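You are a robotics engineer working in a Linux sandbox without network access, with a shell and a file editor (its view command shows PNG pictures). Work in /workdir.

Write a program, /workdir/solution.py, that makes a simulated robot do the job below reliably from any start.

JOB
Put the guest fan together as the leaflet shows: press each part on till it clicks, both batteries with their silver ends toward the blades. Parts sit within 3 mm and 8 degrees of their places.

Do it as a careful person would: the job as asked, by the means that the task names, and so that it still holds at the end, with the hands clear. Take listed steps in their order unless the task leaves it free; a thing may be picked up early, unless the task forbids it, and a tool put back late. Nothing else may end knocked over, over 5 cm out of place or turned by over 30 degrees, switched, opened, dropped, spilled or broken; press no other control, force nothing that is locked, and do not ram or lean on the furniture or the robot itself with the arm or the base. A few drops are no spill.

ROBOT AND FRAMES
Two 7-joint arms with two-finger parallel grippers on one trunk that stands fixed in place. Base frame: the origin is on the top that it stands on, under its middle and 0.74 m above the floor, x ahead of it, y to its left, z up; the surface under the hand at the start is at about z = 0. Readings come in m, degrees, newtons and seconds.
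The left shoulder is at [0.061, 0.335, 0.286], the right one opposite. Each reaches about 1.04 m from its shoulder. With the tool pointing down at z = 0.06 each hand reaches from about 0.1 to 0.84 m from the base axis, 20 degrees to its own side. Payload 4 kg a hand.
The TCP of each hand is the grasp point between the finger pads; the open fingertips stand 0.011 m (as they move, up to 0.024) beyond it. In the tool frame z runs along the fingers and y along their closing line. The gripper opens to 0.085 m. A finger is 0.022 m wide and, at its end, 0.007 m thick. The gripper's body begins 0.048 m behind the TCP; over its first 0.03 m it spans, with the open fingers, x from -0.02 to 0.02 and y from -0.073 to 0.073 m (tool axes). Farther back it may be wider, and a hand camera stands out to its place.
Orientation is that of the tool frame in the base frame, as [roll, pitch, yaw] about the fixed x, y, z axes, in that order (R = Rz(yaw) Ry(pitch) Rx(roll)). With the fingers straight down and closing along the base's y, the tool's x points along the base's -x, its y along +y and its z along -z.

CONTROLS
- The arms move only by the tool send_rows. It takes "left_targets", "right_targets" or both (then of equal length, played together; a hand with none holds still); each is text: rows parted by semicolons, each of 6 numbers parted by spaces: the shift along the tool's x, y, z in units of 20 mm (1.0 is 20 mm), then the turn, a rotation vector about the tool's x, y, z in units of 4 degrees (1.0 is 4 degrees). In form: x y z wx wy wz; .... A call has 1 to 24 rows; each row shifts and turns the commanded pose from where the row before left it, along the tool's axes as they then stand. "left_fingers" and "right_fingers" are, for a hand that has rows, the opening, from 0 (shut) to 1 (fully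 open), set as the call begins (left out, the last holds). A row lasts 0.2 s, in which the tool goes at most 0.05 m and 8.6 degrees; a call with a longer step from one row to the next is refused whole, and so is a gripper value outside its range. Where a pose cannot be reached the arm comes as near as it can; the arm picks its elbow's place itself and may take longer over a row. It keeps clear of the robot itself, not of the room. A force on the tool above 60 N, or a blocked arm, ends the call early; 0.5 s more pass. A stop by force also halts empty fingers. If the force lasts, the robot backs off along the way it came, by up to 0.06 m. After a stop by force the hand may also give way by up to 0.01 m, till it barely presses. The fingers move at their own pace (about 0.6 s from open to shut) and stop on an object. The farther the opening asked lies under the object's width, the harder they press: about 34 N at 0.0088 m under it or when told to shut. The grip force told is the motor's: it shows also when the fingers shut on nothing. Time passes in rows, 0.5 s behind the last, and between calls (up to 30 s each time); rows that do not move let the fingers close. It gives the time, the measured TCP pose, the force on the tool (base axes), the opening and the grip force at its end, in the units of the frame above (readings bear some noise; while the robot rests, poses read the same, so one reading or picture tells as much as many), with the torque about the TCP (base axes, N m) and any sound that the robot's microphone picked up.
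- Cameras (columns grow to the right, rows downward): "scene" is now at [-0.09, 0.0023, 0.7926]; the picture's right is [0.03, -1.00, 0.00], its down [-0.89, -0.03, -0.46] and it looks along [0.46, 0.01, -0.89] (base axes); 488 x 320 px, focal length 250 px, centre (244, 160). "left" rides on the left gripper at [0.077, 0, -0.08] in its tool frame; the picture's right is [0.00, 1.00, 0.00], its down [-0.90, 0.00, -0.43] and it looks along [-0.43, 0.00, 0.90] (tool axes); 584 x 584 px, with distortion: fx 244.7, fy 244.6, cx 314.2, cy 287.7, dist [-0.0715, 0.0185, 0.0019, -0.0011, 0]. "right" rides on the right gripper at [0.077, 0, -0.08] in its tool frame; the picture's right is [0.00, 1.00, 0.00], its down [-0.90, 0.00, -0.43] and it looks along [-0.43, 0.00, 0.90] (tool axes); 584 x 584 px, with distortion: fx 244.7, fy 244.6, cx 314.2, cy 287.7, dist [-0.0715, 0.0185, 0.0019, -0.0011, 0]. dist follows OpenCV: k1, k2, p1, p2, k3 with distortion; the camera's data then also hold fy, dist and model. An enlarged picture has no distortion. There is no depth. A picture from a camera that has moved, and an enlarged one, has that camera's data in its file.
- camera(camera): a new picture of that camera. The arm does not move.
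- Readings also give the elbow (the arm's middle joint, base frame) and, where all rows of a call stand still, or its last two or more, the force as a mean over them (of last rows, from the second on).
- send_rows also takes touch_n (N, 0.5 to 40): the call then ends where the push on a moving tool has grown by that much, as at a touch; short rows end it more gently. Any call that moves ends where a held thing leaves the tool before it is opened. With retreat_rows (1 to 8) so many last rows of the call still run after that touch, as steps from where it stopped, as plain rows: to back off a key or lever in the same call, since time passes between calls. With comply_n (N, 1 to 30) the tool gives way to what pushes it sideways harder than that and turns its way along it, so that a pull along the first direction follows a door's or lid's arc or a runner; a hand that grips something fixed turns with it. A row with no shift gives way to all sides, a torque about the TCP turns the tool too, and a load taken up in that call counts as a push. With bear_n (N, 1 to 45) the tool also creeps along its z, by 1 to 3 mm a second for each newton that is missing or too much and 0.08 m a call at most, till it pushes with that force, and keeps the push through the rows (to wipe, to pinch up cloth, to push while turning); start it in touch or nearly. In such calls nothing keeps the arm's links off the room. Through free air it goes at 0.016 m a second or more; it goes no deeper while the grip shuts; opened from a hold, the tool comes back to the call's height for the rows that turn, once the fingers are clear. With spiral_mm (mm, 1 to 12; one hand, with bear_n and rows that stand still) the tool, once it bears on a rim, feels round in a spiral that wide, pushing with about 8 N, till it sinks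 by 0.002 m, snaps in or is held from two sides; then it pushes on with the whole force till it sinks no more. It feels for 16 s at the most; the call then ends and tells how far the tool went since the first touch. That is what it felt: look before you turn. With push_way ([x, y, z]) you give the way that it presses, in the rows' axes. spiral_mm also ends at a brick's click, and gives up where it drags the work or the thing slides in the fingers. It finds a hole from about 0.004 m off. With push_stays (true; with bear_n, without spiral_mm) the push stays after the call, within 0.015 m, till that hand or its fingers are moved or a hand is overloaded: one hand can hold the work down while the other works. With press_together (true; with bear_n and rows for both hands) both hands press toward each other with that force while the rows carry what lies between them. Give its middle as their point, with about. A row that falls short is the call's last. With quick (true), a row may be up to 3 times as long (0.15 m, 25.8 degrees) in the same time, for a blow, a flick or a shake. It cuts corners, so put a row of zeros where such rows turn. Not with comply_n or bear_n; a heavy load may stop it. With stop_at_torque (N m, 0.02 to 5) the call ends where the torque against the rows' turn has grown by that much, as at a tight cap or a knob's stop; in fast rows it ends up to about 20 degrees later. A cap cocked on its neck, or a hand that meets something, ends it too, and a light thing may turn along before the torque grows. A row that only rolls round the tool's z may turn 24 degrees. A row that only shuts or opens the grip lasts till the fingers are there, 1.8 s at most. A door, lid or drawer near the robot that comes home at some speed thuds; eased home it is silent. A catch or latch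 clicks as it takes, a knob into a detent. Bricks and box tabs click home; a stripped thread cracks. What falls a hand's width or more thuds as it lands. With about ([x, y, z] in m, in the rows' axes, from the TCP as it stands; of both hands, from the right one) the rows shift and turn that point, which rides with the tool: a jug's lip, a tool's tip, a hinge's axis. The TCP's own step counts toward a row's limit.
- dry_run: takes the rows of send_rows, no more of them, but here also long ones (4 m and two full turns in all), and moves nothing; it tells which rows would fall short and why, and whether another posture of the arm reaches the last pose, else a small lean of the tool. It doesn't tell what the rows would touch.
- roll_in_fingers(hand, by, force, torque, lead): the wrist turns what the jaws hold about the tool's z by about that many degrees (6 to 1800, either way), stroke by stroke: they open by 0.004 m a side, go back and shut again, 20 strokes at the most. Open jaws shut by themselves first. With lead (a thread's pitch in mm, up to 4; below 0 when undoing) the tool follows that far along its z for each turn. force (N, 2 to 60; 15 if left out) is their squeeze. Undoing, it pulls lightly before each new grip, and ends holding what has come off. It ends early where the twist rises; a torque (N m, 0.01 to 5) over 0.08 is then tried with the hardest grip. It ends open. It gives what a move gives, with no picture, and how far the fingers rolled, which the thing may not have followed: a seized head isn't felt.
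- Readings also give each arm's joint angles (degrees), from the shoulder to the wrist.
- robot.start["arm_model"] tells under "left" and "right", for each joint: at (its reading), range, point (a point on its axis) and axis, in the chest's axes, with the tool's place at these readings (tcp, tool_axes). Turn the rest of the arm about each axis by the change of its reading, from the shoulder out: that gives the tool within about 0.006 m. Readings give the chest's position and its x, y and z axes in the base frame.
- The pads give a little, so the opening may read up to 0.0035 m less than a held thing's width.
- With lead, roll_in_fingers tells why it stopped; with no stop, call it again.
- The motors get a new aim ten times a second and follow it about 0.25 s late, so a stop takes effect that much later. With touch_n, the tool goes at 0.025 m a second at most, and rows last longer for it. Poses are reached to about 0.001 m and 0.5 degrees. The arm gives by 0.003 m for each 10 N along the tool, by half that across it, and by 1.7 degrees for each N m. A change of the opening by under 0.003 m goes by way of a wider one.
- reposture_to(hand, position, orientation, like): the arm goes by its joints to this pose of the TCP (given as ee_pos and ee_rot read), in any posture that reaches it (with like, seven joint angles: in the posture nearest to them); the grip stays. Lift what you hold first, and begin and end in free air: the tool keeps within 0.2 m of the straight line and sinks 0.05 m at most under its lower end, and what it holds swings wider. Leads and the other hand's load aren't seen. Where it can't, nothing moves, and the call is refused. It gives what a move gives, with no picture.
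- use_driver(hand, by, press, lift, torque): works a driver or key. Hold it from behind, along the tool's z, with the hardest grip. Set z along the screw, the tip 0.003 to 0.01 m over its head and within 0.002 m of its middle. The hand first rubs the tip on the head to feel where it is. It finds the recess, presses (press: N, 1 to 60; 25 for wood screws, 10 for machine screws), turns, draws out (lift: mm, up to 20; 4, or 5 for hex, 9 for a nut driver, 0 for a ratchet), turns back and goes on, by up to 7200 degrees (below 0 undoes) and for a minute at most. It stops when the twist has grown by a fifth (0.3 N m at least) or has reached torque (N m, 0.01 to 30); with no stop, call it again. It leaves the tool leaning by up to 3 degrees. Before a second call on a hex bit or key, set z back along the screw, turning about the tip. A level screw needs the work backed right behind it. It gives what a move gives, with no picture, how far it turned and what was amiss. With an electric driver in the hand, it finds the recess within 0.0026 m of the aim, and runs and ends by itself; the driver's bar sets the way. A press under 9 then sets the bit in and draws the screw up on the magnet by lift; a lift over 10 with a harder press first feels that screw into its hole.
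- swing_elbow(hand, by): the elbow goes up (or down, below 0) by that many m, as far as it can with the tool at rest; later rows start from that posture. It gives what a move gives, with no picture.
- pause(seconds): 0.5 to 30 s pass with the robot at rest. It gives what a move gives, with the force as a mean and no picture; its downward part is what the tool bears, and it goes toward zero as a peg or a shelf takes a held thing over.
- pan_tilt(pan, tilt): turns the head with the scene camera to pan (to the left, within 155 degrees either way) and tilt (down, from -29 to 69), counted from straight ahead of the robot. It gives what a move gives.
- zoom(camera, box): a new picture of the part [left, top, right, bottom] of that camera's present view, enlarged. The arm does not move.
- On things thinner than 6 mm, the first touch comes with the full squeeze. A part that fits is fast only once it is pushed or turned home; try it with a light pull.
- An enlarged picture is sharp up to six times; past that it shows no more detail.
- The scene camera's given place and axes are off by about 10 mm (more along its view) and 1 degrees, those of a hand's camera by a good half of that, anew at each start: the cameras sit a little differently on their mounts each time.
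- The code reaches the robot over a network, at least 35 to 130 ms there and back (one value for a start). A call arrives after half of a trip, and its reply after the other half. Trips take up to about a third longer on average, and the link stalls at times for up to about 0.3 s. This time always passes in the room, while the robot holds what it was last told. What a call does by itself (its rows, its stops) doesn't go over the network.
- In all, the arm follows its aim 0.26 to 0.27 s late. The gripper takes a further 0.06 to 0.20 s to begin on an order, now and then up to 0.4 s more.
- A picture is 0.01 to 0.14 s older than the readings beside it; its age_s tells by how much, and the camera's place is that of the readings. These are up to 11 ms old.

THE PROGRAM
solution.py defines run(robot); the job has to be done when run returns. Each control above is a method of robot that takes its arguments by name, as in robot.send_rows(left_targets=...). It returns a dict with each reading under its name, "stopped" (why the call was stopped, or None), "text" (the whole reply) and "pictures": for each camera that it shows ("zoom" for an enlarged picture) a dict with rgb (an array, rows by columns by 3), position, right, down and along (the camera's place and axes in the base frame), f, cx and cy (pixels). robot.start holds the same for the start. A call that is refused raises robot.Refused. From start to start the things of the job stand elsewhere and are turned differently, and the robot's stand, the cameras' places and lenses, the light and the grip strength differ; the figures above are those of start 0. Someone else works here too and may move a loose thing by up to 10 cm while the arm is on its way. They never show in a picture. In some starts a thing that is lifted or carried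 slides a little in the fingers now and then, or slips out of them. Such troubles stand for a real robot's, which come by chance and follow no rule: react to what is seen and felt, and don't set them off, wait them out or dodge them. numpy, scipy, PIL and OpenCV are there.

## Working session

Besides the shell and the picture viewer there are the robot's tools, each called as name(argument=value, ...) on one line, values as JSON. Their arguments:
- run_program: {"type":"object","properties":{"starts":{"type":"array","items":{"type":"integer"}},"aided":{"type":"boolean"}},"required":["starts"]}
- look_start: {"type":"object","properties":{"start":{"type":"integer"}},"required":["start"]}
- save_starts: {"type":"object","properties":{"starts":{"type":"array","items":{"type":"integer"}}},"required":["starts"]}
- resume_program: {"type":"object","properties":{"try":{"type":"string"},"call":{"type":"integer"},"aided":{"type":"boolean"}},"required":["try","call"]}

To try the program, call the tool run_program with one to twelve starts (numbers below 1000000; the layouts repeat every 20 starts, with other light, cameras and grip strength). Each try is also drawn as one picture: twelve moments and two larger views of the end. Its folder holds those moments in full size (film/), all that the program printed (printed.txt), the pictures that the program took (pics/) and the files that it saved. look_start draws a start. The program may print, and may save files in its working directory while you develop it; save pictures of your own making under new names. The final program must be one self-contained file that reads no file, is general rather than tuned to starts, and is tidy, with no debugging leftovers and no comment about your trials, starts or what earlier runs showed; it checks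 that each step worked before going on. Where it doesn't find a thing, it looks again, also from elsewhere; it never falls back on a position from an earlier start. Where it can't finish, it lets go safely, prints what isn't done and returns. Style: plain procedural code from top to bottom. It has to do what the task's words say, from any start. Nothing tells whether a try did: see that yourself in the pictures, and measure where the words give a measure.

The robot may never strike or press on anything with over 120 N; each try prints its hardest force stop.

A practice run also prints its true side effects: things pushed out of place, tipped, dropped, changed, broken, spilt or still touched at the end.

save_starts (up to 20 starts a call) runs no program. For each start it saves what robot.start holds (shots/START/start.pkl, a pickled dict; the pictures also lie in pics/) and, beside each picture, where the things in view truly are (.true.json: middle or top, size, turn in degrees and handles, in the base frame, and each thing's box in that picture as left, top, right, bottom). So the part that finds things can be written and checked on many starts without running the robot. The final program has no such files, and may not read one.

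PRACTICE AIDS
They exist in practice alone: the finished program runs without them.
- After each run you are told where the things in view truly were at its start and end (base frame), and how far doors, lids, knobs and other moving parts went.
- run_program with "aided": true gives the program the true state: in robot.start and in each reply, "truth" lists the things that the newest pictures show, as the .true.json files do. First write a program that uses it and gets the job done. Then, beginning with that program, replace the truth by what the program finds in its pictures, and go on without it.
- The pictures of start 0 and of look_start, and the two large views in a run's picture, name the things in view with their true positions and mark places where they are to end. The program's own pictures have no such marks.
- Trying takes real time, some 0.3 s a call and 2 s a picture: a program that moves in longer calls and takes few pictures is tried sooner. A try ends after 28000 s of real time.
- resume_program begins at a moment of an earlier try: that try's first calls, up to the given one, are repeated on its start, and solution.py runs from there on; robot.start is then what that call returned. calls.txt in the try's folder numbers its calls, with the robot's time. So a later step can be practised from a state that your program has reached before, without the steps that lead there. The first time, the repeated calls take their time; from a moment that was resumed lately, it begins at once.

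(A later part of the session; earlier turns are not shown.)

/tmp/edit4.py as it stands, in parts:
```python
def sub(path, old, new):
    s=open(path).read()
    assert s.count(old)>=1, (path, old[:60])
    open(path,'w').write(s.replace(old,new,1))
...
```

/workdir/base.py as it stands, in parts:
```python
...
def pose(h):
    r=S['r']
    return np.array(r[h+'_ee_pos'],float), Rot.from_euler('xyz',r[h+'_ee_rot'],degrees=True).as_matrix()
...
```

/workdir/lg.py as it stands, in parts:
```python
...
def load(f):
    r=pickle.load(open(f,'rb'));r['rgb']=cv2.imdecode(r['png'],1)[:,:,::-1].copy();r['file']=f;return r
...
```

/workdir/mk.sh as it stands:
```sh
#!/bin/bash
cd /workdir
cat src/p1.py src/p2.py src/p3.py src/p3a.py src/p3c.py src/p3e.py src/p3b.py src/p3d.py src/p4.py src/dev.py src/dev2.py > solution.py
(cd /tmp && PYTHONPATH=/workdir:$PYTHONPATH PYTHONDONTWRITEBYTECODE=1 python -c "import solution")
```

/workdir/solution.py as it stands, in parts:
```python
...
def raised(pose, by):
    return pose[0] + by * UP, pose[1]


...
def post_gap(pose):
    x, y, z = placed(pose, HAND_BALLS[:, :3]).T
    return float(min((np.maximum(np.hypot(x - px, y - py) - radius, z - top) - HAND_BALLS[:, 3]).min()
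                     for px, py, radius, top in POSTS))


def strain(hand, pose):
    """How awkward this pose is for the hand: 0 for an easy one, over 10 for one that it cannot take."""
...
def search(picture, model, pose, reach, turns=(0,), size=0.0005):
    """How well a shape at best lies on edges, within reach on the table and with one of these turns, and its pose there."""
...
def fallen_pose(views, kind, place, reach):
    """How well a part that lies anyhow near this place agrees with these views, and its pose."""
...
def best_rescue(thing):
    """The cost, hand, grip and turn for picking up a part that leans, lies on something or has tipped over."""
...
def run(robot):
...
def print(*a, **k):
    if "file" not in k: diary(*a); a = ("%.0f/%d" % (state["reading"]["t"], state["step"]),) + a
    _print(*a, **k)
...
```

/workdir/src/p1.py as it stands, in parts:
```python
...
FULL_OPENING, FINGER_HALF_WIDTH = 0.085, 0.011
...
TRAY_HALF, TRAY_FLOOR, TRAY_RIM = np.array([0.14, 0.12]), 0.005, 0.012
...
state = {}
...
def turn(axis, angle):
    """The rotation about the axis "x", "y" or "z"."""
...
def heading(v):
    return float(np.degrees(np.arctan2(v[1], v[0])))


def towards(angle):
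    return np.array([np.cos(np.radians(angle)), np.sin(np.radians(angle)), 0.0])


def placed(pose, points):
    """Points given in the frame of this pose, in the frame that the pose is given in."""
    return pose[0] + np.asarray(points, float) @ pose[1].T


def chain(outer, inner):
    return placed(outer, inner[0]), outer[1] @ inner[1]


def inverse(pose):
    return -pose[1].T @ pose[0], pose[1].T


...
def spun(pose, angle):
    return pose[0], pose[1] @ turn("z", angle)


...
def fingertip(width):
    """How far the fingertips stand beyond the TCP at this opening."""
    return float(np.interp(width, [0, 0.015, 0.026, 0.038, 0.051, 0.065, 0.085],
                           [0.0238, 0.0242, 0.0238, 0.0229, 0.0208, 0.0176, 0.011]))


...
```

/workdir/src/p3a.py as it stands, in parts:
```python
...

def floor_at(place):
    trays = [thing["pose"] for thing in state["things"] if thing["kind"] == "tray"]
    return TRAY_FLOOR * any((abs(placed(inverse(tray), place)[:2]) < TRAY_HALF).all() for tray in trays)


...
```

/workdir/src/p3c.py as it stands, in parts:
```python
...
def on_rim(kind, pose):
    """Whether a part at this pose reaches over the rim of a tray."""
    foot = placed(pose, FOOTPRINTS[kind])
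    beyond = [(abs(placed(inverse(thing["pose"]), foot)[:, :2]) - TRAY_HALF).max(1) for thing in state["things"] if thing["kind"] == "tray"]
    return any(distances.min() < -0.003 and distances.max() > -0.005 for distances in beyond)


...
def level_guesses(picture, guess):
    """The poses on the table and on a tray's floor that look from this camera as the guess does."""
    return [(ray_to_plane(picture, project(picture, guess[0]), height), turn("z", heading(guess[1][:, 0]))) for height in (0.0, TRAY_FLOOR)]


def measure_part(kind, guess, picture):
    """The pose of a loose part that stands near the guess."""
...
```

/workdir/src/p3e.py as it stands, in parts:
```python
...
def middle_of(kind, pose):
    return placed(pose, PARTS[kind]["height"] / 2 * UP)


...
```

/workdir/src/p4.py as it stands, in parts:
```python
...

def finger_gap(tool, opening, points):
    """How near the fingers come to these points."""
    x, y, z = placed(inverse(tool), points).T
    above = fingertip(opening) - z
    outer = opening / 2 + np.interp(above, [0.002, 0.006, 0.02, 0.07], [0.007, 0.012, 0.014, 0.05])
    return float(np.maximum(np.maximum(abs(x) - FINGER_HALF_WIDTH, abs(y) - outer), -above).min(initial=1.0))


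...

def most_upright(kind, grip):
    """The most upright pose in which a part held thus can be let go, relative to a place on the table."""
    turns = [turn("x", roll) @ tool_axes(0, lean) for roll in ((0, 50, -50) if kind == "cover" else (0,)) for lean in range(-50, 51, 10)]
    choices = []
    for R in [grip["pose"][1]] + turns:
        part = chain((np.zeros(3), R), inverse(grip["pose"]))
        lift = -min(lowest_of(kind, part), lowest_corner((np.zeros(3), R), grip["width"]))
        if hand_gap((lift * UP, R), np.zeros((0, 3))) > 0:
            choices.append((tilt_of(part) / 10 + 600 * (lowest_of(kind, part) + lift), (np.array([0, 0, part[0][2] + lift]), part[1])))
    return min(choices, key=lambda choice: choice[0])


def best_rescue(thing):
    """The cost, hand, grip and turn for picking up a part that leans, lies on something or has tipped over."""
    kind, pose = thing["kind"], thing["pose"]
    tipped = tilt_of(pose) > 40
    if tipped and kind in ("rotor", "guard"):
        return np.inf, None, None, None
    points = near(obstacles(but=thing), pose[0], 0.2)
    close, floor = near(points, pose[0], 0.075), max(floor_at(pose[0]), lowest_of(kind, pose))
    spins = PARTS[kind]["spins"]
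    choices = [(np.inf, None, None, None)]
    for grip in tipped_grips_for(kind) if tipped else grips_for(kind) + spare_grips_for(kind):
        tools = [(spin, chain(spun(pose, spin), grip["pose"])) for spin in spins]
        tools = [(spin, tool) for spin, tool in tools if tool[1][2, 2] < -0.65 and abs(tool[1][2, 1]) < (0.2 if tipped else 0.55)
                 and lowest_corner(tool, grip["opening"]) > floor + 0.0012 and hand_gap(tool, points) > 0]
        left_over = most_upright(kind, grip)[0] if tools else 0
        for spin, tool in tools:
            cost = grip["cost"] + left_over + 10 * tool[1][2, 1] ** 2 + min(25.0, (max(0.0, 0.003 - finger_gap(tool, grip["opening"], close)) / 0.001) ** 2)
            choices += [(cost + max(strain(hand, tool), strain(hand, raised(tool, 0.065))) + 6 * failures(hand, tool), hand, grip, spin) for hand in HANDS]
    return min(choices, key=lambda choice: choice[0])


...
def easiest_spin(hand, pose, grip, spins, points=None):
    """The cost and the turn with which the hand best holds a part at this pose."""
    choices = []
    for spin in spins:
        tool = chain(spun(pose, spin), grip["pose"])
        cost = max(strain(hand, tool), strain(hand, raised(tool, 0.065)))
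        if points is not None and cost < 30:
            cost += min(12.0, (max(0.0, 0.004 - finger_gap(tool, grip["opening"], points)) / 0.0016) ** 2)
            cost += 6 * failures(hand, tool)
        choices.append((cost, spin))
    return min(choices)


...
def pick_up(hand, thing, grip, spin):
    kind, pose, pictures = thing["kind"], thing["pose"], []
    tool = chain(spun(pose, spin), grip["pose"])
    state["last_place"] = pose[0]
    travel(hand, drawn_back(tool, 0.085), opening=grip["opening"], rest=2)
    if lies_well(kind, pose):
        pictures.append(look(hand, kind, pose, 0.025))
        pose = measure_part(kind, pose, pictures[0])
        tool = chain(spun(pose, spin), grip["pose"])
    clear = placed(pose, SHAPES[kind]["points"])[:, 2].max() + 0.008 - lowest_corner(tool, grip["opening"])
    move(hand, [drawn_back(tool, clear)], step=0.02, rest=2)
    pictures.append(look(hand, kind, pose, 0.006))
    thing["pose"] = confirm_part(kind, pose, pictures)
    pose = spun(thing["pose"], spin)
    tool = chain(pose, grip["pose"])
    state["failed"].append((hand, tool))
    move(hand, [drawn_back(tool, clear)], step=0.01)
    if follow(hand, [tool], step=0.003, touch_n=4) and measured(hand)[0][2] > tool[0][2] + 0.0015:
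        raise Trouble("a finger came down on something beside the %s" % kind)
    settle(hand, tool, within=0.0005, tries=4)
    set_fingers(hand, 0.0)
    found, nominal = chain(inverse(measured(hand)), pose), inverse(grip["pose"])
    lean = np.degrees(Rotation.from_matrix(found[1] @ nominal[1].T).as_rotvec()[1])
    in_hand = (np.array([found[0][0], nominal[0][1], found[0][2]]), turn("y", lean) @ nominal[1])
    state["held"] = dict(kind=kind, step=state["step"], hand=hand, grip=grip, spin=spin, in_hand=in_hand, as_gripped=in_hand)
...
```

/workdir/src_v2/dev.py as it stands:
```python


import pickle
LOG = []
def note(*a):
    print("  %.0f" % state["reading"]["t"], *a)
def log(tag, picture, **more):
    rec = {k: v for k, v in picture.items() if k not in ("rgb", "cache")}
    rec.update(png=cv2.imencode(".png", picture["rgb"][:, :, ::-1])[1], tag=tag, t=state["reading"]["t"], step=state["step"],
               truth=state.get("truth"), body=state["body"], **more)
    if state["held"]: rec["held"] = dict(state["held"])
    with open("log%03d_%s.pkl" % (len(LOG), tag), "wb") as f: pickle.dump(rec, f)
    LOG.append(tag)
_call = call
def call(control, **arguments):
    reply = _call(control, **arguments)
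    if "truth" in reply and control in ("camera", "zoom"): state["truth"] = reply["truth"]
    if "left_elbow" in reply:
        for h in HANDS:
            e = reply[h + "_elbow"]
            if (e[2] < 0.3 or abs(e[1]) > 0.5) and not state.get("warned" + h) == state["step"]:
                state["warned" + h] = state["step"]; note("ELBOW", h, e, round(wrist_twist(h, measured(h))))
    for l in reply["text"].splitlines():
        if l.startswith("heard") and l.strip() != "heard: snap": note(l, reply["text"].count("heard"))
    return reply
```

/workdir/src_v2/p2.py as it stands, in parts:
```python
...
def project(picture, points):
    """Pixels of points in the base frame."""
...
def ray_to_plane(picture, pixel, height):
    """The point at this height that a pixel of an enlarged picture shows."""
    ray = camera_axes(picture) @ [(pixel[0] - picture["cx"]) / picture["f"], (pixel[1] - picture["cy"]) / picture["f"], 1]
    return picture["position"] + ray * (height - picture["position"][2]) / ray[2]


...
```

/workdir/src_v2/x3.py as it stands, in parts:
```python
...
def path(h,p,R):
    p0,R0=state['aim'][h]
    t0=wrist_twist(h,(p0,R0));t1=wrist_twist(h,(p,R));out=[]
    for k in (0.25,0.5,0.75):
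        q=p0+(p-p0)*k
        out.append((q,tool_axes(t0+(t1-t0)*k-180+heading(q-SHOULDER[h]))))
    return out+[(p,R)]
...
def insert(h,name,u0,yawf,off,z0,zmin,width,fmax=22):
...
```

```bash
cd /workdir; for s in 49 114 108; do echo == $s; grep -v "found\|swing" runs/030_start$s/diary.txt | cut -c1-170; done
```

```text
== 49
90 0 survey [384. 213.   0.] [('tray', [339, -188, 0]), ('tray', [348, 410, 0]), ('guard', [412, 418, 5]), ('cover', [235, -172, 5]), ('rotor', [276, 434, 5]), ('battery'
94 0 fit motor [0.68] [246.8 192.2  -0. ] yaw0.6 tilt0.0 T[-0.8  0.8  0. ] yaw82 tilt0
96 0 fit motor [0.67 0.59] [246.8 192.3  -0.1] yaw0.6 tilt0.0 T[-0.8  0.7  0.1] yaw82 tilt0
104 0 held motor 0.58 [-0.2 -0.6 -0.1  0.7] T[-1.5 -0.9 -0.5] yaw82 tilt0 w23.4
110 0 fit body [0.8] [384.1 213.2   0. ] yaw-86.4 tilt0.0 T[-0.1  0.1 -0. ] yaw-1 tilt0
110 0 held motor 0.60 [-1.2 -0.5  0.1  0.6] T[-0.2 -0.8 -0.4] yaw82 tilt1 w23.4
110 0 skim 33 [  64. -108.   65.]
117 0 held motor 0.58 [-0.8 -0.5 -0.1  0.2] T[-0.1 -1.3 -0.6] yaw82 tilt1 w23.4
124 0 pressed True right 0.6:0,-1,2 -0.3:1,0,3* -0.3:1,-0,4* -0.3:3,-0,7*
145 1 fit rotor [0.69] [277.  433.1   5. ] yaw46.1 tilt0.0 T[ 0.3  0.1 -0. ] yaw-71 tilt0
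147 1 fit rotor [0.62 0.66] [277.1 433.3   4.9] yaw46.3 tilt0.0 T[ 0.2 -0.1  0.1] yaw-71 tilt0
154 1 held rotor 0.67 [-1.1 -0.6 -0.2  0.2] T[-1.7 -0.9  0.1] yaw-72 tilt0 w23.5
161 1 fit body [0.82] [385.1 213.    0. ] yaw-86.9 tilt0.0 T[-1.4 -0.8 -0. ] yaw-0 tilt0
161 1 held rotor 0.63 [-1.  -0.6 -0.1  0.1] T[-1.9 -0.6 -0. ] yaw-71 tilt0 w23.5
161 1 skim 42 [-0. -1. 65.]
164 1 held rotor 0.64 [-1.1 -0.6 -0.1  0.2] T[-1.8 -1.  -0.2] yaw-72 tilt0 w23.5
175 1 heard: snap, pop 1
177 1 pressed True left 0.2:-0,1,3* 0.2:-1,-0,3* 0.1:0,-0,6*
201 2 fit rotor cap [0.84] [298.1 258.7  -0. ] yaw0.6 tilt0.0 T[-0.1  0.3  0. ] yaw171 tilt0
203 2 fit rotor cap [0.73 0.68] [298.  258.8   0. ] yaw0.6 tilt0.0 T[-0.   0.2 -0. ] yaw171 tilt0
210 2 held rotor cap 0.79 [-1.1 -0.5 -0.  -0.4] T[-0.2 -1.1 -0.4] yaw171 tilt0 w20.9
215 2 fit body [0.7] [385.3 211.9   0. ] yaw-87.1 tilt0.0 T[-0.5 -0.1 -0. ] yaw0 tilt0
215 2 held rotor cap 0.67 [-1.1 -0.5  0.   0.2] T[ 0.2 -0.6 -0.3] yaw165 tilt0 w20.9
215 2 skim 50 [105. -62.  67.]
220 2 held rotor cap 0.71 [-1.  -0.5 -0.   0.3] T[ 0.5 -1.1 -0. ] yaw165 tilt0 w20.9
234 2 pressed True right 1.3:0,-1,2 1.1:2,-0,5 1.1:1,-1,5 1.2:1,-1,7 1.1:3,-1,8 0.1:3,-2,9*
254 3 fit guard [0.81] [413.8 416.8   4.7] yaw0.6 tilt0.0 T[-0.8  0.2  0.3] yaw-93 tilt0
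256 3 fit guard [0.78 0.74] [413.7 416.8   4.8] yaw0.6 tilt0.0 T[-0.7  0.2  0.2] yaw-93 tilt0
264 3 held guard 0.76 [-1.1 -0.6 -0.  -0. ] T[-1.6 -1.  -0.1] yaw-93 tilt0 w34.5
269 3 fit body [0.77] [385.7 212.1   0. ] yaw-87.3 tilt0.0 T[-0.3 -0.5 -0. ] yaw0 tilt0
269 3 held guard 0.76 [-1.1 -0.6  0.  -0. ] T[-1.6 -0.  -0.2] yaw-93 tilt0 w34.5
269 3 skim 56 [-21.  36.  63.]
274 3 held guard 0.75 [-1.1 -0.6  0.  -0. ] T[-1.5 -0.2  0.2] yaw-93 tilt0 w34.5
285 3 pressed True left -0.1:0,0,3* -0.1:-0,-1,6* -0.1:-1,-2,8*
308 4 fit battery [0.68] [253.   76.9  -0. ] yaw144.2 tilt0.0 T[0.  0.1 0. ] yaw-0 tilt0
310 4 fit battery [0.58 0.7 ] [253.1  76.9  -0. ] yaw144.5 tilt0.0 T[-0.1  0.1  0. ] yaw-0 tilt0
318 4 held battery 0.72 [-1.6 -0.6 -0.1  0.5] T[-0.8 -0.3 -0.7] yaw-0 tilt3 w13.4
326 4 fit body [0.7] [385.1 210.8   0. ] yaw-87.0 tilt0.0 T[-0.6  0.1 -0. ] yaw-0 tilt0
326 4 held battery 0.75 [-1.5 -0.5 -0.1  0.8] T[-0.1 -1.2 -0.4] yaw0 tilt3 w13.4
326 4 skim 30 [147. -74.  65.]
331 4 held battery 0.70 [-1.5 -0.5 -0.1  0.8] T[ 0.  -0.9 -0.4] yaw-0 tilt3 w13.4
340 4 pressed True right 2.5:0,1,4 2.0:-0,-0,5 0.5:-1,2,6* -0.4:1,1,5* -0.4:1,-2,8*
346 5 plan battery 5.3 left (180, -10, 0.002, 0.014) 0 
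365 5 fit battery [0.7] [ 280.2 -301.7    5. ] yaw161.7 tilt0.0 T[-0.2  0.7  0. ] yaw-1 tilt0
367 5 fit battery [0.69 0.69] [ 280.1 -301.7    5. ] yaw161.5 tilt0.0 T[-0.1  0.7 -0. ] yaw-1 tilt0
375 5 held battery 0.58 [-0.2 -0.7 -0.  -0.2] T[-0.2 -0.1  0.2] yaw-1 tilt2 w13.4
384 5 fit body [0.77] [386.6 211.9   0. ] yaw-87.6 tilt0.0 T[-0.5 -0.1 -0. ] yaw-0 tilt0
384 5 held battery 0.72 [-0.7 -0.7  0.3  0.5] T[-1.1 -0.4  0.8] yaw0 tilt2 w13.4
384 5 skim 33 [ 90. -43.  65.]
389 5 held battery 0.64 [-0.8 -0.7  0.3  0.3] T[-0.9 -0.1  0.4] yaw-1 tilt2 w13.4
402 5 pressed True left 2.3:-1,1,6 1.4:-2,-1,8 0.4:-3,-2,9*
411 6 fit cover [0.82] [ 231.7 -170.8    5.1] yaw88.9 tilt0.0 T[ 0.3  0.8 -0.1] yaw-180 tilt0
413 6 fit cover [0.67 0.69] [ 232.  -170.9    5.3] yaw88.9 tilt0.0 T[ 0.   0.9 -0.3] yaw-180 tilt0
422 6 held cover 0.74 [-0.8 -0.7  0.1  0.4] T[-2.   0.   0.1] yaw-180 tilt0 w29.0
429 6 fit body [0.78] [386.8 209.2   0. ] yaw-87.7 tilt0.0 T[-1.2 -0.3 -0. ] yaw-0 tilt0
429 6 held cover 0.81 [-1.7 -0.6  0.7 -0.1] T[-1.3 -0.1  1.7] yaw180 tilt0 w29.0
429 6 skim 44 [ 90. -73.  62.]
435 6 held cover 0.80 [-1.7 -0.6  0.7 -0.2] T[-2.2 -0.1  1.8] yaw180 tilt1 w29.0
446 6 pressed True left 0.9:-0,-1,5* 0.9:-0,-2,8*
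455 7 fit switch cap [0.87] [ 362.1 -147.     5. ] yaw0.6 tilt0.0 T[-0.1  1.   0. ] yaw110 tilt0
457 7 fit switch cap [0.87 0.83] [ 362.1 -147.     5. ] yaw0.6 tilt0.0 T[-0.1  1.   0. ] yaw110 tilt0
464 7 held switch cap 0.62 [-0.9 -0.8 -0.2 -1.1] T[-0.8  0.1 -0.3] yaw111 tilt1 w14.1
472 7 fit body [0.85] [386.6 208.    0. ] yaw-87.8 tilt0.0 T[-0.4 -0.1 -0. ] yaw-0 tilt0
472 7 held switch cap 0.51 [-0.7 -0.8 -0.1 -0.5] T[-1.2  0.   1. ] yaw100 tilt2 w14.1
472 7 skim 44 [65. 87. 65.]
479 7 held switch cap 0.62 [-0.7 -0.7 -0.   0.4] T[-1.3 -0.   0.1] yaw100 tilt2 w14.1
495 7 poke 2.9 left [ 0.52 -0.22 -0.83]
507 7 fit body [0.85] [386.5 208.2   0. ] yaw-87.9 tilt0.0 T[-0.2 -0.1 -0. ] yaw-0 tilt0
533 7 pressed True left 1.3:-1,0,7 1.2:0,0,8 1.1:-0,1,10 0.9:-2,0,12 0.6:-1,-0,15 0.5:-1,1,15 0.4:-1,2,17 0.3:-2,-1,19 0.2:-3,-0,22 0.0:-2,-1,26 0.0:-4,-2,29*
545 8 The fan is put together.
== 114
58 0 cal left 7 [ 0.4 -2.1  0.  -5.1  8.9 -7.1] res [0.5 2.8 3.2]
96 0 survey [340.  52.   0.] [('tray', [329, -335, 0]), ('tray', [346, 279, 0]), ('guard', [401, 244, 5]), ('cover', [368, -410, 5]), ('rotor', [279, 311, 5]), ('battery'
114 0 fit motor [0.76] [365.2 353.6   5. ] yaw0.6 tilt0.0 T[-0.2  1.4  0. ] yaw-71 tilt0
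116 0 fit motor [0.75 0.64] [365.2 353.6   5. ] yaw0.6 tilt0.0 T[-0.2  1.4  0. ] yaw-71 tilt0
122 0 held motor 0.69 [-0.3 -0.1  0.2 -0.1] T[-0.6 -0.7 -0.1] yaw-71 tilt0 w23.4
129 0 fit body [0.79] [340.3  51.7   0. ] yaw-51.6 tilt0.0 T[-0.3  0.3 -0. ] yaw-0 tilt0
129 0 held motor 0.56 [ 2.1 -0.1  0.1  0.6] T[-1.4 -0.4  1.7] yaw-70 tilt0 w23.3
129 0 Trying again: the motor has slid in the fingers
167 0 fit body [0.78] [340.4  51.9   0. ] yaw-51.5 tilt0.0 T[-0.2  0.1 -0. ] yaw-1 tilt0
167 0 survey [340.  52.   0.] [('tray', [330, -335, 0]), ('tray', [347, 279, 0]), ('guard', [400, 244, 5]), ('cover', [369, -410, 5]), ('rotor', [278, 311, 5]), ('battery
176 0 fit fallen motor [0.69] [439.8  59.9  -1.1] yaw157.8 tilt0.7 
184 0 fit motor [0.69] [440.2  59.5   0.1] yaw157.8 tilt0.0 T[-0.2  0.5 -0.1] yaw102 tilt0
186 0 fit motor [0.66 0.59] [440.1  59.6   0. ] yaw157.8 tilt0.0 T[-0.1  0.4 -0. ] yaw102 tilt0
196 0 held motor 0.58 [ 0.1 -0.1  0.1 -0.7] T[-0.6 -1.2 -0.1] yaw103 tilt0 w23.5
203 0 fit body [0.77] [340.2  51.2   0. ] yaw-51.6 tilt0.0 T[-0.6  0.7 -0. ] yaw-0 tilt0
203 0 held motor 0.55 [ 0.3 -0.  -0.1 -0.4] T[-1.8 -0.4  0.1] yaw103 tilt1 w23.5
203 0 skim 33 [42. 73. 66.]
209 0 held motor 0.57 [ 0.4 -0.1  0.1 -0.2] T[-0.8  0.   0.6] yaw103 tilt1 w23.5
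219 0 pressed True left 0.5:-0,-0,2 -0.4:1,-1,1* -0.4:-1,-1,8*
244 1 fit rotor [0.72] [277.7 311.3   5. ] yaw60.1 tilt0.0 T[-0.   0.7  0. ] yaw-143 tilt0
247 1 fit rotor [0.67 0.6 ] [277.7 311.4   4.9] yaw60.3 tilt0.0 T[-0.1  0.6  0.1] yaw-143 tilt0
254 1 held rotor 0.62 [ 0.3 -0.8 -0.2  0.3] T[ 0.5 -1.3 -0.1] yaw-143 tilt0 w23.7
261 1 fit body [0.72] [341.2  51.6   0. ] yaw-51.6 tilt0.0 T[-0.3  0.5 -0. ] yaw-0 tilt0
261 1 held rotor 0.67 [ 0.4 -0.8 -0.2  0.3] T[ 0.5 -1.4  0.7] yaw-144 tilt1 w23.7
261 1 skim 41 [-2. -0. 64.]
265 1 held rotor 0.64 [ 0.4 -0.7 -0.1  0.2] T[ 0.4 -0.8 -0.3] yaw-144 tilt1 w23.7
274 1 heard: snap, pop 1
276 1 pressed True right -0.0:-0,-2,5* -0.1:1,-2,7*
285 2 fit rotor cap [0.78] [220.4  11.2  -0. ] yaw0.7 tilt0.0 T[0.6 0.8 0. ] yaw64 tilt0
287 2 fit rotor cap [0.76 0.74] [220.4  11.3   0.1] yaw0.7 tilt0.0 T[ 0.6  0.7 -0.1] yaw64 tilt0
295 2 held rotor cap 0.73 [ 0.4 -0.6 -0.  -0.6] T[ 1.  -1.3 -0.1] yaw64 tilt0 w20.8
300 2 fit body [0.88] [341.7  51.4   0. ] yaw-51.6 tilt0.0 T[-0.1  1.  -0. ] yaw-0 tilt0
300 2 held rotor cap 0.82 [ 0.5 -0.7  0.1  0.1] T[ 0.2 -1.2 -0.1] yaw65 tilt1 w20.8
300 2 skim 50 [ 60. -59.  64.]
305 2 held rotor cap 0.77 [ 0.5 -0.7 -0.   0.1] T[ 0.4 -1.   0.3] yaw65 tilt0 w20.8
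313 2 pressed True right 1.4:0,-2,5 1.3:-1,-1,5 1.2:-0,-1,7 1.1:-1,-1,8 0.4:-1,-2,8*
322 3 fit guard [0.85] [400.6 244.4   4.7] yaw0.7 tilt0.0 T[0.4 0.6 0.3] yaw94 tilt0
325 3 fit guard [0.76 0.76] [400.7 244.6   5. ] yaw0.7 tilt0.0 T[ 0.3  0.4 -0. ] yaw94 tilt0
333 3 held guard 0.80 [ 0.3 -0.7 -0.1 -0.2] T[ 0.6 -0.6 -0.2] yaw95 tilt0 w34.7
339 3 fit body [0.77] [341.9  51.4   0. ] yaw-51.7 tilt0.0 T[-0.3  0.8 -0. ] yaw-0 tilt0
339 3 held guard 0.78 [ 0.3 -0.7 -0.1 -0.1] T[-0.2 -1.3  0. ] yaw95 tilt0 w34.7
339 3 skim 56 [-45.  11.  65.]
344 3 held guard 0.77 [ 0.3 -0.7 -0.1 -0.1] T[ 0.4 -0.8  0.2] yaw95 tilt0 w34.7
356 3 pressed True right 0.2:-1,0,2* 0.2:1,-1,5* 0.2:1,-1,7*
364 4 fit battery [0.76] [200.6 -49.4  -0.1] yaw-135.8 tilt0.0 T[0.4 0.4 0.1] yaw-0 tilt0
366 4 fit battery [0.75 0.74] [200.5 -49.4  -0.2] yaw-135.7 tilt0.0 T[0.5 0.4 0.2] yaw-0 tilt0
373 4 held battery 0.79 [ 0.4 -0.8  0.1  0.1] T[ 1.2 -0.8 -0.6] yaw0 tilt1 w13.9
380 4 fit body [0.75] [343.2  51.1   0. ] yaw-52.0 tilt0.0 T[-0.7  0.8 -0. ] yaw-0 tilt0
380 4 held battery 0.78 [ 0.2 -0.7 -0.3  0.2] T[ 1.3  0.1 -0.3] yaw-0 tilt1 w13.6
380 4 skim 30 [ 105. -125.   64.]
386 4 held battery 0.70 [-0.6 -0.8 -0.2 -0.6] T[ 0.7 -0.  -1.8] yaw-0 tilt0 w13.6
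396 4 pressed True right 0.0:-1,-0,5* -1.2:-1,1,5* -1.6:2,-1,5* -1.7:1,-1,8*
422 5 fit battery [0.67] [ 228.5 -299.2    5. ] yaw17.2 tilt0.0 T[-0.5  0.2  0. ] yaw-0 tilt0
424 5 fit battery [0.66 0.66] [ 228.4 -299.2    5. ] yaw17.3 tilt0.0 T[-0.4  0.2  0. ] yaw-0 tilt0
433 5 held battery 0.69 [-0.1 -0.1  0.1  0.6] T[ 0.3 -0.3 -0.1] yaw-1 tilt3 w14.2
440 5 fit body [0.74] [343.1  51.6   0. ] yaw-51.6 tilt0.0 T[-0.2  0.5 -0. ] yaw-0 tilt0
440 5 held battery 0.71 [-0.1 -0.2  0.2  0.3] T[-0.6 -0.5 -0.5] yaw-0 tilt4 w14.2
440 5 skim 33 [119. -76.  61.]
445 5 held battery 0.71 [-0.  -0.1  0.1  0.3] T[ 0.  -0.5  0.3] yaw-0 tilt4 w13.3
453 5 pressed True left 0.5:-0,-1,4* -0.7:-0,0,4* -0.8:-1,1,7*
470 6 fit cover [0.81] [ 368.7 -415.2    5.2] yaw123.7 tilt0.0 T[-0.7  0.2 -0.2] yaw0 tilt0
473 6 fit cover [0.74 0.54] [ 368.4 -415.     4.8] yaw123.7 tilt0.0 T[-0.4  0.   0.2] yaw0 tilt0
480 6 held cover 0.73 [ 0.3 -0.8 -0.5  0.4] T[-0.8 -0.5 -0.4] yaw0 tilt0 w28.6
488 6 fit body [0.71] [344.2  51.3   0. ] yaw-52.1 tilt0.0 T[-1.2 -0.1 -0. ] yaw0 tilt0
488 6 held cover 0.76 [-0.3 -0.8  0.   0.8] T[-1.3 -0.8  0.2] yaw-0 tilt1 w28.6
488 6 skim 33 [134. -87.  64.]
494 6 held cover 0.74 [ 0.2 -0.8 -0.4  0.2] T[-0.9 -0.9  0.4] yaw0 tilt1 w28.6
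506 6 pressed True right 0.3:1,-2,5* 0.3:-0,-1,6*
516 7 fit switch cap [0.91] [ 392.4 -301.2    5. ] yaw0.7 tilt0.0 T[0.6 0.2 0. ] yaw-36 tilt0
518 7 fit switch cap [0.91 0.85] [ 392.4 -301.2    4.9] yaw0.7 tilt0.0 T[0.6 0.2 0.1] yaw-36 tilt0
524 7 held switch cap 0.75 [-0.3 -0.9 -0.1  0. ] T[-0.4 -1.  -0.3] yaw-36 tilt1 w14.1
535 7 fit body [0.8] [343.1  51.2   0. ] yaw-51.8 tilt0.0 T[-0.5  0.8 -0. ] yaw-0 tilt0
535 7 held switch cap 0.66 [ 0.6 -0.6  0.1 -0.7] T[ 0.6 -0.3  0.7] yaw-34 tilt0 w13.5
535 7 skim 44 [108. -73.  65.]
542 7 held switch cap 0.62 [ 0.7 -0.5  0.  -0. ] T[ 0.4 -0.6  0.7] yaw-33 tilt1 w13.5
566 7 poke 1.1 right [ 0.52 -0.   -0.86]
579 7 fit body [0.8] [343.4  50.4   0. ] yaw-52.0 tilt0.0 T[-0.6  0.4 -0. ] yaw-0 tilt0
598 7 pressed True right 0.9:-0,-1,4 0.7:-0,-2,7 0.3:1,-1,7 -0.2:-0,-2,10*
611 8 The fan is put together.
== 108
90 0 survey [339.  53.   0.] [('tray', [339, -337, 0]), ('tray', [330, 289, 0]), ('guard', [379, 288, 5]), ('cover', [461, -350, 5]), ('rotor', [241, 334, 5]), ('battery'
94 0 fit motor [0.75] [451.2 -15.3   0. ] yaw-0.1 tilt0.0 T[-1.2  1.3 -0. ] yaw-168 tilt0
96 0 fit motor [0.73 0.63] [451.2 -15.4   0.1] yaw-0.1 tilt0.0 T[-1.2  1.4 -0.1] yaw-168 tilt0
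102 0 held motor 0.62 [-2.1 -0.3 -0.1 -0.8] T[-2.6 -1.1 -0.9] yaw-168 tilt0 w23.6
109 0 fit body [0.78] [339.   52.5   0. ] yaw-83.7 tilt0.0 T[-0.5  0.5 -0. ] yaw-0 tilt0
109 0 held motor 0.67 [-2.7 -0.3  0.3  0.1] T[-1.5 -0.5 -0. ] yaw-167 tilt1 w23.6
109 0 skim 33 [109.  63.  64.]
116 0 held motor 0.61 [-2.  -0.3 -0.  -0.2] T[-1.5 -1.4 -0.3] yaw-167 tilt0 w23.6
122 0 pressed True right -0.6:-0,-0,2* -0.6:1,-1,5* -0.6:1,-2,8*
137 1 fit fallen rotor [0.29] [387.9  12.   54.1] yaw21.7 tilt148.1 
155 1 fit fallen rotor [0.79] [241.5 332.    5.4] yaw-24.2 tilt0.5 
155 1 plan rotor 0.5 right (0, 8, 0, 0.0238) 285 stopover
166 1 fit rotor [0.67] [241.7 331.8   5.4] yaw-24.2 tilt0.5 T[-0.5  0.3 -0.4] yaw1 tilt0
171 1 held rotor 0.60 [ 0.1 -0.2  0.   0. ] T[ 0.5 -0.3  0.3] yaw1 tilt0 w23.8
192 1 fit fallen rotor [0.76] [221.   99.4  -0. ] yaw-3.0 tilt0.2 
206 1 fit rotor [0.68] [220.9  99.4  -0. ] yaw-3.2 tilt0.0 T[0.3 0.5 0. ] yaw-71 tilt0
208 1 fit rotor [0.68 0.52] [220.9  99.4  -0. ] yaw-3.2 tilt0.0 T[0.3 0.5 0. ] yaw-71 tilt0
212 1 held rotor 0.61 [-0.9 -0.3 -0.1  0.6] T[ 0.  -1.5 -0.4] yaw-71 tilt0 w24.1
219 1 fit body [0.84] [339.6  52.6   0. ] yaw-83.8 tilt0.0 T[-0.6 -0.1 -0. ] yaw-0 tilt0
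219 1 held rotor 0.66 [-1.  -0.4 -0.1 -0.5] T[ 0.1 -0.8  0.9] yaw-71 tilt1 w24.1
219 1 skim 42 [  62. -109.   64.]
224 1 held rotor 0.64 [-1.1 -0.4 -0.1 -0.9] T[ 0.  -0.8  0.2] yaw-71 tilt1 w24.1
234 1 heard: snap, pop 1
235 1 pressed True right 0.1:-0,-1,3* -0.0:1,-1,7*
259 2 fit rotor cap [0.83] [ 164.9 -137.1   -0. ] yaw-0.1 tilt0.0 T[0.1 1.1 0. ] yaw-135 tilt0
261 2 fit rotor cap [0.81 0.77] [ 164.8 -137.1   -0.1] yaw-0.1 tilt0.0 T[0.2 1.1 0.1] yaw-135 tilt0
266 2 held rotor cap 0.82 [ 0.7 -0.6  0.  -0.4] T[-0.2 -0.4  0.1] yaw-135 tilt0 w21.0
272 2 fit body [0.69] [340.2  52.4   0. ] yaw-84.2 tilt0.0 T[-0.7  0.3 -0. ] yaw0 tilt0
272 2 held rotor cap 0.81 [ 0.8 -0.6  0.  -0. ] T[-0.4 -0.4  0.4] yaw-135 tilt0 w21.0
272 2 skim 50 [-73. -44.  63.]
277 2 held rotor cap 0.82 [ 0.8 -0.6  0.  -0. ] T[-0.  -0.1 -0.1] yaw-136 tilt0 w21.0
283 2 pressed True left 1.2:-1,-0,5 1.1:0,-1,6 0.1:-0,-2,8*
292 3 fit guard [0.74] [377.5 285.8   4.6] yaw-0.1 tilt0.0 T[-0.5  1.2  0.4] yaw-179 tilt0
294 3 fit guard [0.73 0.39] [377.5 285.8   4.6] yaw-0.1 tilt0.0 T[-0.5  1.2  0.4] yaw-179 tilt0
300 3 held guard 0.71 [-0.5 -0.6 -0.2 -0.4] T[-1.   0.  -0.7] yaw-179 tilt0 w34.9
305 3 fit body [0.7] [339.9  52.2   0. ] yaw-84.1 tilt0.0 T[-0.9  0.6 -0. ] yaw0 tilt0
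305 3 held guard 0.66 [-0.5 -0.6 -0.1 -0.3] T[-0.9 -0.1 -0.2] yaw-179 tilt0 w34.9
305 3 skim 56 [-39. -22.  63.]
310 3 held guard 0.66 [-0.5 -0.6 -0.1 -0.3] T[-1.5  0.3 -0.2] yaw-179 tilt0 w34.9
316 3 pressed True left -0.4:-1,1,1* -0.4:-0,-0,2* -0.4:-1,1,6*
324 4 fit battery [0.56] [ 239.6 -120.8   -0. ] yaw-122.6 tilt0.0 T[0.4 0.8 0. ] yaw1 tilt0
326 4 fit battery [0.48 0.65] [ 239.9 -121.1   -0.1] yaw-122.0 tilt0.0 T[0.1 1.1 0.1] yaw0 tilt0
331 4 held battery 0.60 [-0.  -0.7  0.   0.6] T[-1.6  0.1  0.1] yaw0 tilt2 w13.6
336 4 fit body [0.76] [340.1  52.1   0. ] yaw-84.1 tilt0.0 T[-1.1 -0.6 -0. ] yaw0 tilt0
336 4 held battery 0.63 [-0.3 -1.   0.1  0.9] T[-2.  -0.8  0.9] yaw0 tilt3 w13.6
336 4 skim 30 [  43. -108.   64.]
342 4 held battery 0.63 [-0.3 -1.   0.1  0.8] T[-2.1 -1.   0.6] yaw0 tilt3 w13.6
349 4 pressed True left 0.3:-2,0,5* -0.0:-0,1,6* -0.1:-2,-0,8*
360 5 fit battery [0.62] [ 328.8 -252.3    5. ] yaw179.3 tilt0.0 T[0.2 0.3 0. ] yaw-0 tilt0
362 5 fit battery [0.62 0.68] [ 328.7 -252.3    4.9] yaw179.3 tilt0.0 T[0.3 0.3 0.1] yaw-0 tilt0
366 5 held battery 0.62 [ 0.9 -0.7  0.1  1.1] T[-0.5 -0.   0.3] yaw-0 tilt3 w13.9
374 5 fit body [0.65] [340.   51.9   0. ] yaw-84.1 tilt0.0 T[-1.2 -0.4 -0. ] yaw0 tilt0
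374 5 held battery 0.65 [ 0.8 -0.8  0.1  0.8] T[-0.6 -0.1  0.9] yaw-0 tilt4 w13.9
374 5 skim 33 [ 55. -63.  63.]
380 5 held battery 0.64 [ 0.8 -0.9  0.1  0.7] T[-0.3 -0.7  1.1] yaw-0 tilt4 w13.9
387 5 pressed True left 2.1:-1,1,4 1.1:-1,1,4* 0.3:-1,-0,6*
392 6 plan cover 6.5 right (0, 0, 0, 0.029) 0 
404 6 fit cover [0.83] [ 456.  -339.     5.2] yaw105.1 tilt0.0 T[ 0.  -0.  -0.2] yaw-0 tilt0
406 6 fit cover [0.8  0.47] [ 455.9 -338.9    5.2] yaw105.1 tilt0.0 T[ 0.1 -0.1 -0.2] yaw-0 tilt0
412 6 held cover 0.57 [ 0.  -0.4 -0.4  0.6] T[-2.1 -0.7 -0.1] yaw0 tilt0 w28.7
422 6 fit body [0.76] [340.1  52.2   0. ] yaw-84.2 tilt0.0 T[-0.9 -0.6 -0. ] yaw0 tilt0
422 6 held cover 0.69 [-0.4 -0.4  0.1  1.1] T[ 0.  -0.9  0.2] yaw0 tilt1 w28.7
422 6 skim 33 [135.  44.  64.]
427 6 held cover 0.66 [-0.5 -0.4  0.1  0.8] T[-0.4 -1.1  0.8] yaw0 tilt1 w28.7
434 6 pressed True right 0.3:2,0,3* 0.3:2,-2,7*
446 7 fit switch cap [0.9] [ 407.1 -345.5    5. ] yaw-0.1 tilt0.0 T[-0.1  0.5  0. ] yaw125 tilt0
448 7 fit switch cap [0.9  0.53] [ 407.1 -345.5    5. ] yaw-0.1 tilt0.0 T[-0.1  0.5  0. ] yaw125 tilt0
452 7 held switch cap 0.90 [-1.3 -0.3  0.3 -0.8] T[-1.3 -0.9 -0.1] yaw125 tilt0 w13.9
463 7 fit body [0.76] [340.2  51.5   0. ] yaw-84.2 tilt0.0 T[-0.5  0.2 -0. ] yaw0 tilt0
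463 7 held switch cap 0.75 [-1.2 -0.4  0.1  0. ] T[-0.8 -0.3 -0.3] yaw125 tilt1 w13.9
463 7 skim 44 [106.  73.  64.]
470 7 held switch cap 0.77 [-1.1 -0.4  0.1  0.4] T[-0.6 -1.3  0.1] yaw125 tilt0 w13.9
491 7 poke 1.2 right [ 0.54  0.   -0.84]
498 7 fit body [0.81] [340.  51.   0.] yaw-84.3 tilt0.0 T[-1.   0.5 -0. ] yaw0 tilt0
515 7 pressed True right 1.1:0,-0,4 1.0:-0,-1,7 0.0:-0,-1,7*
526 8 The fan is put together.
```

```bash
cd /workdir; cat /tmp/edit4.py; cat > /tmp/e1.py <<'EOF'
exec(open('/tmp/edit4.py').read())
sub('src/p3c.py', 'return any(distances.min() < -0.003 and distances.max() > -0.005 for distances in beyond)',
    'return any(distances.min() < -0.008 and distances.max() > 0.003 for distances in beyond)')
sub('src/p3c.py', '''    """The poses on the table and on a tray's floor that look from this camera as the guess does."""
    return [(ray_to_plane(picture, project(picture, guess[0]), height), turn("z", heading(guess[1][:, 0]))) for height in (0.0, TRAY_FLOOR)]
''', '''    """The poses on the table or on a tray's floor that look from this camera as the guess does."""
    floors = {floor_at(guess[0] + 0.02 * towards(angle)) for angle in range(0, 360, 45)} if len(trays()) == 2 else (0.0, TRAY_FLOOR)
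    return [(ray_to_plane(picture, project(picture, guess[0]), height), turn("z", heading(guess[1][:, 0]))) for height in floors]
''')
sub('src/p3c.py', '''    beyond = [(abs(placed(inverse(thing["pose"]), foot)[:, :2]) - TRAY_HALF).max(1) for thing in state["things"] if thing["kind"] == "tray"]
''', '''    beyond = [(abs(placed(inverse(tray), foot)[:, :2]) - TRAY_HALF).max(1) for tray in trays()]
''')
sub('src/p3a.py', '''def floor_at(place):
    trays = [thing["pose"] for thing in state["things"] if thing["kind"] == "tray"]
    return TRAY_FLOOR * any((abs(placed(inverse(tray), place)[:2]) < TRAY_HALF).all() for tray in trays)
''', '''def trays():
    return [thing["pose"] for thing in state["things"] if thing["kind"] == "tray"]


def floor_at(place):
    return TRAY_FLOOR * any((abs(placed(inverse(tray), place)[:2]) < TRAY_HALF).all() for tray in trays())
''')
sub('src/p4.py', '''def finger_gap(tool, opening, points):
    """How near the fingers come to these points."""
    x, y, z = placed(inverse(tool), points).T
    above = fingertip(opening) - z
    outer = opening / 2 + np.interp(above, [0.002, 0.006, 0.02, 0.07], [0.007, 0.012, 0.014, 0.05])
    return float(np.maximum(np.maximum(abs(x) - FINGER_HALF_WIDTH, abs(y) - outer), -above).min(initial=1.0))
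''', '''def finger_gap(tool, opening, points, width=0.0):
    """How near the fingers come to these points while they close from this opening to that width."""
    x, y, z = placed(inverse(tool), points).T
    above = fingertip(opening) - z
    outer = opening / 2 + np.interp(above, [0.002, 0.006, 0.02, 0.07], [0.007, 0.012, 0.014, 0.05])
    return float(np.max([abs(x) - FINGER_HALF_WIDTH, abs(y) - outer, width / 2 - abs(y), -above], axis=0).min(initial=1.0))
''')
sub('src/p4.py', '''def most_upright(kind, grip):''', '''def gripping(kind, pose, grip):
    """The tool's pose for this grip on a part at this pose. The pads stay upright where the part leans only slightly."""
    position, axes = chain(pose, grip["pose"])
    if abs(axes[2, 1]) > 0.25:
        return position, axes
    levelling = Rotation.align_vectors([axes[:, 1] * [1, 1, 0]], [axes[:, 1]])[0].as_matrix()
    middle = middle_of(kind, pose)
    return middle + levelling @ (position - middle), levelling @ axes


def most_upright(kind, grip):''')
sub('src/p4.py', '''        tools = [(spin, chain(spun(pose, spin), grip["pose"])) for spin in spins]
''', '''        tools = [(spin, gripping(kind, spun(pose, spin), grip)) for spin in spins]
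''')
sub('src/p4.py', '''            cost = grip["cost"] + left_over + 10 * tool[1][2, 1] ** 2 + min(25.0, (max(0.0, 0.003 - finger_gap(tool, grip["opening"], close)) / 0.001) ** 2)
''', '''            crowding = max(0.0, 0.003 - finger_gap(tool, grip["opening"], close, grip["width"]))
            cost = grip["cost"] + left_over + 30 * chain(spun(pose, spin), grip["pose"])[1][2, 1] ** 2 + min(25.0, (crowding / 0.001) ** 2)
''')
sub('src/p4.py', '''    tool = chain(spun(pose, spin), grip["pose"])
    state["last_place"] = pose[0]
''', '''    tool = gripping(kind, spun(pose, spin), grip)
    state["last_place"] = pose[0]
''')
sub('src/p4.py', '''        pose = measure_part(kind, pose, pictures[0])
        tool = chain(spun(pose, spin), grip["pose"])
''', '''        pose = measure_part(kind, pose, pictures[0])
        tool = gripping(kind, spun(pose, spin), grip)
''')
sub('src/p4.py', '''    tool = chain(pose, grip["pose"])
    state["failed"].append((hand, tool))
''', '''    tool = gripping(kind, pose, grip)
    state["failed"].append((hand, tool))
''')
EOF
python /tmp/e1.py; ./mk.sh; cat fall.py | head -40; cat lg.py | head -40
```

```text
def sub(path, old, new):
    s=open(path).read()
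    assert s.count(old)>=1, (path, old[:60])
    open(path,'w').write(s.replace(old,new,1))
def between(path, a, b, new):
    s=open(path).read()
    i=s.index(a); j=s.index(b,i) if b else len(s)
    open(path,'w').write(s[:i]+new+s[j:])
from tv import *
NAMES2={"fan motor": "motor", "five-blade rotor": "rotor", "rotor cap": "rotor cap", "fan guard": "guard", "blue battery": "battery","battery cover": "cover", "switch cap": "switch cap", "fan body": "body"}
def cases(pat='029*'):
    out=[]
    for d in sorted(glob.glob('runs/'+pat)):
        R=[load(f) for f in sorted(glob.glob(d+'/log*_fall.pkl'))]
        G={}
        for r in R: G.setdefault(tuple(r['point']),[]).append(r)
        for g in G.values():
            k=g[0]['kind'];T=[t for r in g for t in r['truth'] if NAMES2.get(t['name'])==k]
            t=min(T,key=lambda t:np.linalg.norm(np.array(t['centre'])-g[0]['point'])) if T else None
            out.append(dict(kind=k,views=g,truth=t,run=d[5:]))
    return out
def crop(r,c,half=0.04,n=150):
    p=project(r,np.array(c));h=int(half*pixels_per_metre(r,np.array(c)))
    im=cv2.getRectSubPix(r['rgb'],(2*h,2*h),tuple(map(float,p)))
    return np.clip(cv2.resize(im,(n,n),interpolation=cv2.INTER_AREA)*1.4,0,255).astype(np.uint8)
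if __name__=='__main__':
    C=cases();ims=[];lab=[]
    for i,c in enumerate(C):
        if c['kind'] in sys.argv[1].split(',') and c['truth']:
            for r in (c['views']*3)[:3]:
                ims.append(crop(r,c['truth']['centre'],float(sys.argv[2]),140));lab.append('%d t%d'%(i,c['truth']['tilt']))
    sheet(ims,9,1,labels=lab)
import pickle,glob,cv2,sys,numpy as np
def load(f):
    r=pickle.load(open(f,'rb'));r['rgb']=cv2.imdecode(r['png'],1)[:,:,::-1].copy();r['file']=f;return r
def sheet(ims,n,sc,out='m.png',labels=None):
    ims=[cv2.resize(i[:,:,::-1],None,fx=sc,fy=sc,interpolation=cv2.INTER_AREA) for i in ims]
    H=max(i.shape[0] for i in ims);W=max(i.shape[1] for i in ims)
    M=np.zeros((H*((len(ims)+n-1)//n),W*n,3),np.uint8)
    for k,i in enumerate(ims):
        if labels: cv2.putText(i,labels[k],(3,12),0,0.42,(0,255,255),1)
        M[k//n*H:k//n*H+i.shape[0],k%n*W:k%n*W+i.shape[1]]=i
    cv2.imwrite(out,M)
if __name__=='__main__':
    run,t0,t1,n,sc=sys.argv[1],float(sys.argv[2]),float(sys.argv[3]),int(sys.argv[4]),float(sys.argv[5])
    R=[load(f) for f in sorted(glob.glob('runs/%s/log*.pkl'%run))];R=[r for r in R if t0<=r['t']<=t1 and r['tag']!='tile']
    sheet([r['rgb'] for r in R],n,sc,labels=['%s %.0f'%(r['file'].split('/')[-1][3:-4],r['t']) for r in R])
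```

```bash
cd /workdir; cat > final.py <<'EOF'
import re,subprocess,sys,os
s="".join(open('/workdir/src/%s.py'%n).read() for n in "p1 p2 p3 p3a p3c p3e p3b p3d p4".split())
s=re.sub(r'(?m)^ *(if .*: )?(note|log|log_fit|log_found|log_held|log_survey|trace)\(.*\)\n','',s)
s=re.sub(r',\n +name=\(kind, yaw, lean, shift, width\)\)',')',s)
s=re.sub(r',\n +name=\(kind, "tipped".*\)\)\n',')\n',s)
assert not re.search(r'\b(note|log_\w+|trace|diary)\(|[^.]\blog\(|"name"|name=',s), re.search(r'\b(note|log_\w+|trace|diary)\(|[^.]\blog\(|"name"|name=',s)
open('/workdir/solution.py','w').write(s)
subprocess.run([sys.executable,'-c','import solution'],cwd='/tmp',env=dict(os.environ,PYTHONPATH='/workdir:'+os.environ.get('PYTHONPATH',''),PYTHONDONTWRITEBYTECODE='1'),check=True)
print(len(s.splitlines()),'lines')
EOF
python final.py; ./mk.sh; cat tv.py | head -30
cat > /tmp/t1.py <<'EOF'
import sys; sys.path.insert(0,'/workdir')
from tv import *
R=[load(f) for f in sorted(glob.glob('runs/030_start92/log*_fall.pkl'))]
r=[r for r in R if r['kind']=='cover' and r['t']>620][0]
state.update(things=r['things'],body=r['body'],step=6,failed=[],parked=dict(left=True,right=True),leaflet=None,held=None)
V=[q for q in R if q['kind']=='cover' and np.allclose(q['point'],r['point'])]
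a,p=fallen_pose(V,'cover',r['point'],0.05);print(a,p)
t=time.time();c,h,g,s=best_rescue(dict(kind='cover',pose=p));print(c,h,g['name'],s,time.time()-t)
tool=gripping('cover',spun(p,s),g);print(tool,post_gap(tool),strain(h,tool),strain(h,raised(tool,0.065)))
EOF
OMP_NUM_THREADS=1 python /tmp/t1.py
```

```text
import glob,sys,time
from lg import load,sheet
import os
src=''.join(open('src/%s.py'%n).read() for n in ('p1','p2','p3','p3a','p3c','p3e') if os.path.exists('src/%s.py'%n))
exec(compile(src,'src','exec'))
_a=open('src/aid.py').read()
exec(_a[_a.index('NAMES ='):_a.index('def floor_at')])
np.set_printoptions(precision=2,suppress=True,linewidth=200)
RUNS=['017_start42']+['022_start%d'%s for s in (40,45,47,49,51,52)]
def logs(tag,runs=RUNS):
    return [load(f) for r in runs for f in sorted(glob.glob('runs/%s/log*_%s.pkl'%(r,tag)))]
def truth_of(r,kind,near):
    L=[t for t in true_things(r['truth'] or []) if t['kind']==kind]
    return min(L,key=lambda t:np.linalg.norm(t['pose'][0]-near)) if L else None
def overlay(r,model,pose,col=(255,255,0),im=None,gain=1.6):
    if im is None: im=np.clip(r["rgb"].astype(float)*gain,0,255).astype(np.uint8)
    for p in contour(r,model,pose)[1]: cv2.circle(im,tuple(np.round(p*4).astype(int)),4,col,-1,cv2.LINE_AA,2)
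    return im
def fingers(r):
    r['in_front']=[(r['tool'],finger_planes(r['opening']))]
    return r
def rectify(r,pose,x0,x1,y0,y1,z,s=8,gain=1.5,grid=10):
    X,Y=np.meshgrid(np.arange(x0,x1,1/s),np.arange(y1,y0,-1/s))
    px=project(r,placed(pose,np.stack([X,Y,X*0+z],-1).reshape(-1,3)/1000)).reshape(X.shape+(2,)).astype(np.float32)
    im=np.clip(cv2.remap(r['rgb'],px[...,0],px[...,1],cv2.INTER_CUBIC).astype(float)*gain,0,255).astype(np.uint8)
    if grid:
        for x in np.arange(np.ceil(x0/grid)*grid,x1,grid):
            for y in np.arange(np.ceil(y0/grid)*grid,y1,grid): cv2.circle(im,(int((x-x0)*s),int((y1-y)*s)),1,(255,0,255),-1)
            cv2.putText(im,'%d'%x,(int((x-x0)*s)-6,im.shape[0]-3),0,.35,(255,0,255),1)
    return im
0.8262633721305783 (array([ 0.19, -0.33,  0.  ]), array([[ 0.01, -0.98, -0.19],
       [ 1.  ,  0.01,  0.  ],
       [-0.  , -0.19,  0.98]]))Traceback (most recent call last):
  File "/workdir/final.py", line 6, in <module>
    assert not re.search(r'\b(note|log_\w+|trace|diary)\(|[^.]\blog\(|"name"|name=',s), re.search(r'\b(note|log_\w+|trace|diary)\(|[^.]\blog\(|"name"|name=',s)
           ^^^^^^^^^^^^^^^^^^^^^^^^^^^^^^^^^^^^^^^^^^^^^^^^^^^^^^^^^^^^^^^^^^^^^^^^^^^
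AssertionError: <re.Match object; span=(80445, 80451), match='trace('>
Traceback (most recent call last):
  File "/tmp/t1.py", line 8, in <module>
    t=time.time();c,h,g,s=best_rescue(dict(kind='cover',pose=p));print(c,h,g['name'],s,time.time()-t)
                          ^^^^^^^^^^^
NameError: name 'best_rescue' is not defined
```

```bash
cd /workdir; sed -i 's/\\b(note|log_\\w+|trace|diary)/[^.\\w](note|log_\\w+|trace|diary)/g' final.py; sed -i "s/('p1','p2','p3','p3a','p3c','p3e')/('p1','p2','p3','p3a','p3c','p3e','p3b','p3d','p4')/" tv.py; python final.py; ./mk.sh; OMP_NUM_THREADS=1 python /tmp/t1.py
```

```text
1841 lines
0.8262633721305783 (array([ 0.19, -0.33,  0.  ]), array([[ 0.01, -0.98, -0.19],
       [ 1.  ,  0.01,  0.  ],
       [-0.  , -0.19,  0.98]]))
19.610606718281286 left ('cover', 0, 25, 0, 0.029) 0 0.06383204460144043
(array([ 0.19, -0.32,  0.03]), array([[-0.01, -1.  , -0.01],
       [-0.91,  0.01, -0.42],
       [ 0.42,  0.  , -0.91]])) 0.01241237738508276 16.593017932691644 16.593017932691644
```

```bash
cd /workdir; python final.py
```

```text
1841 lines
```

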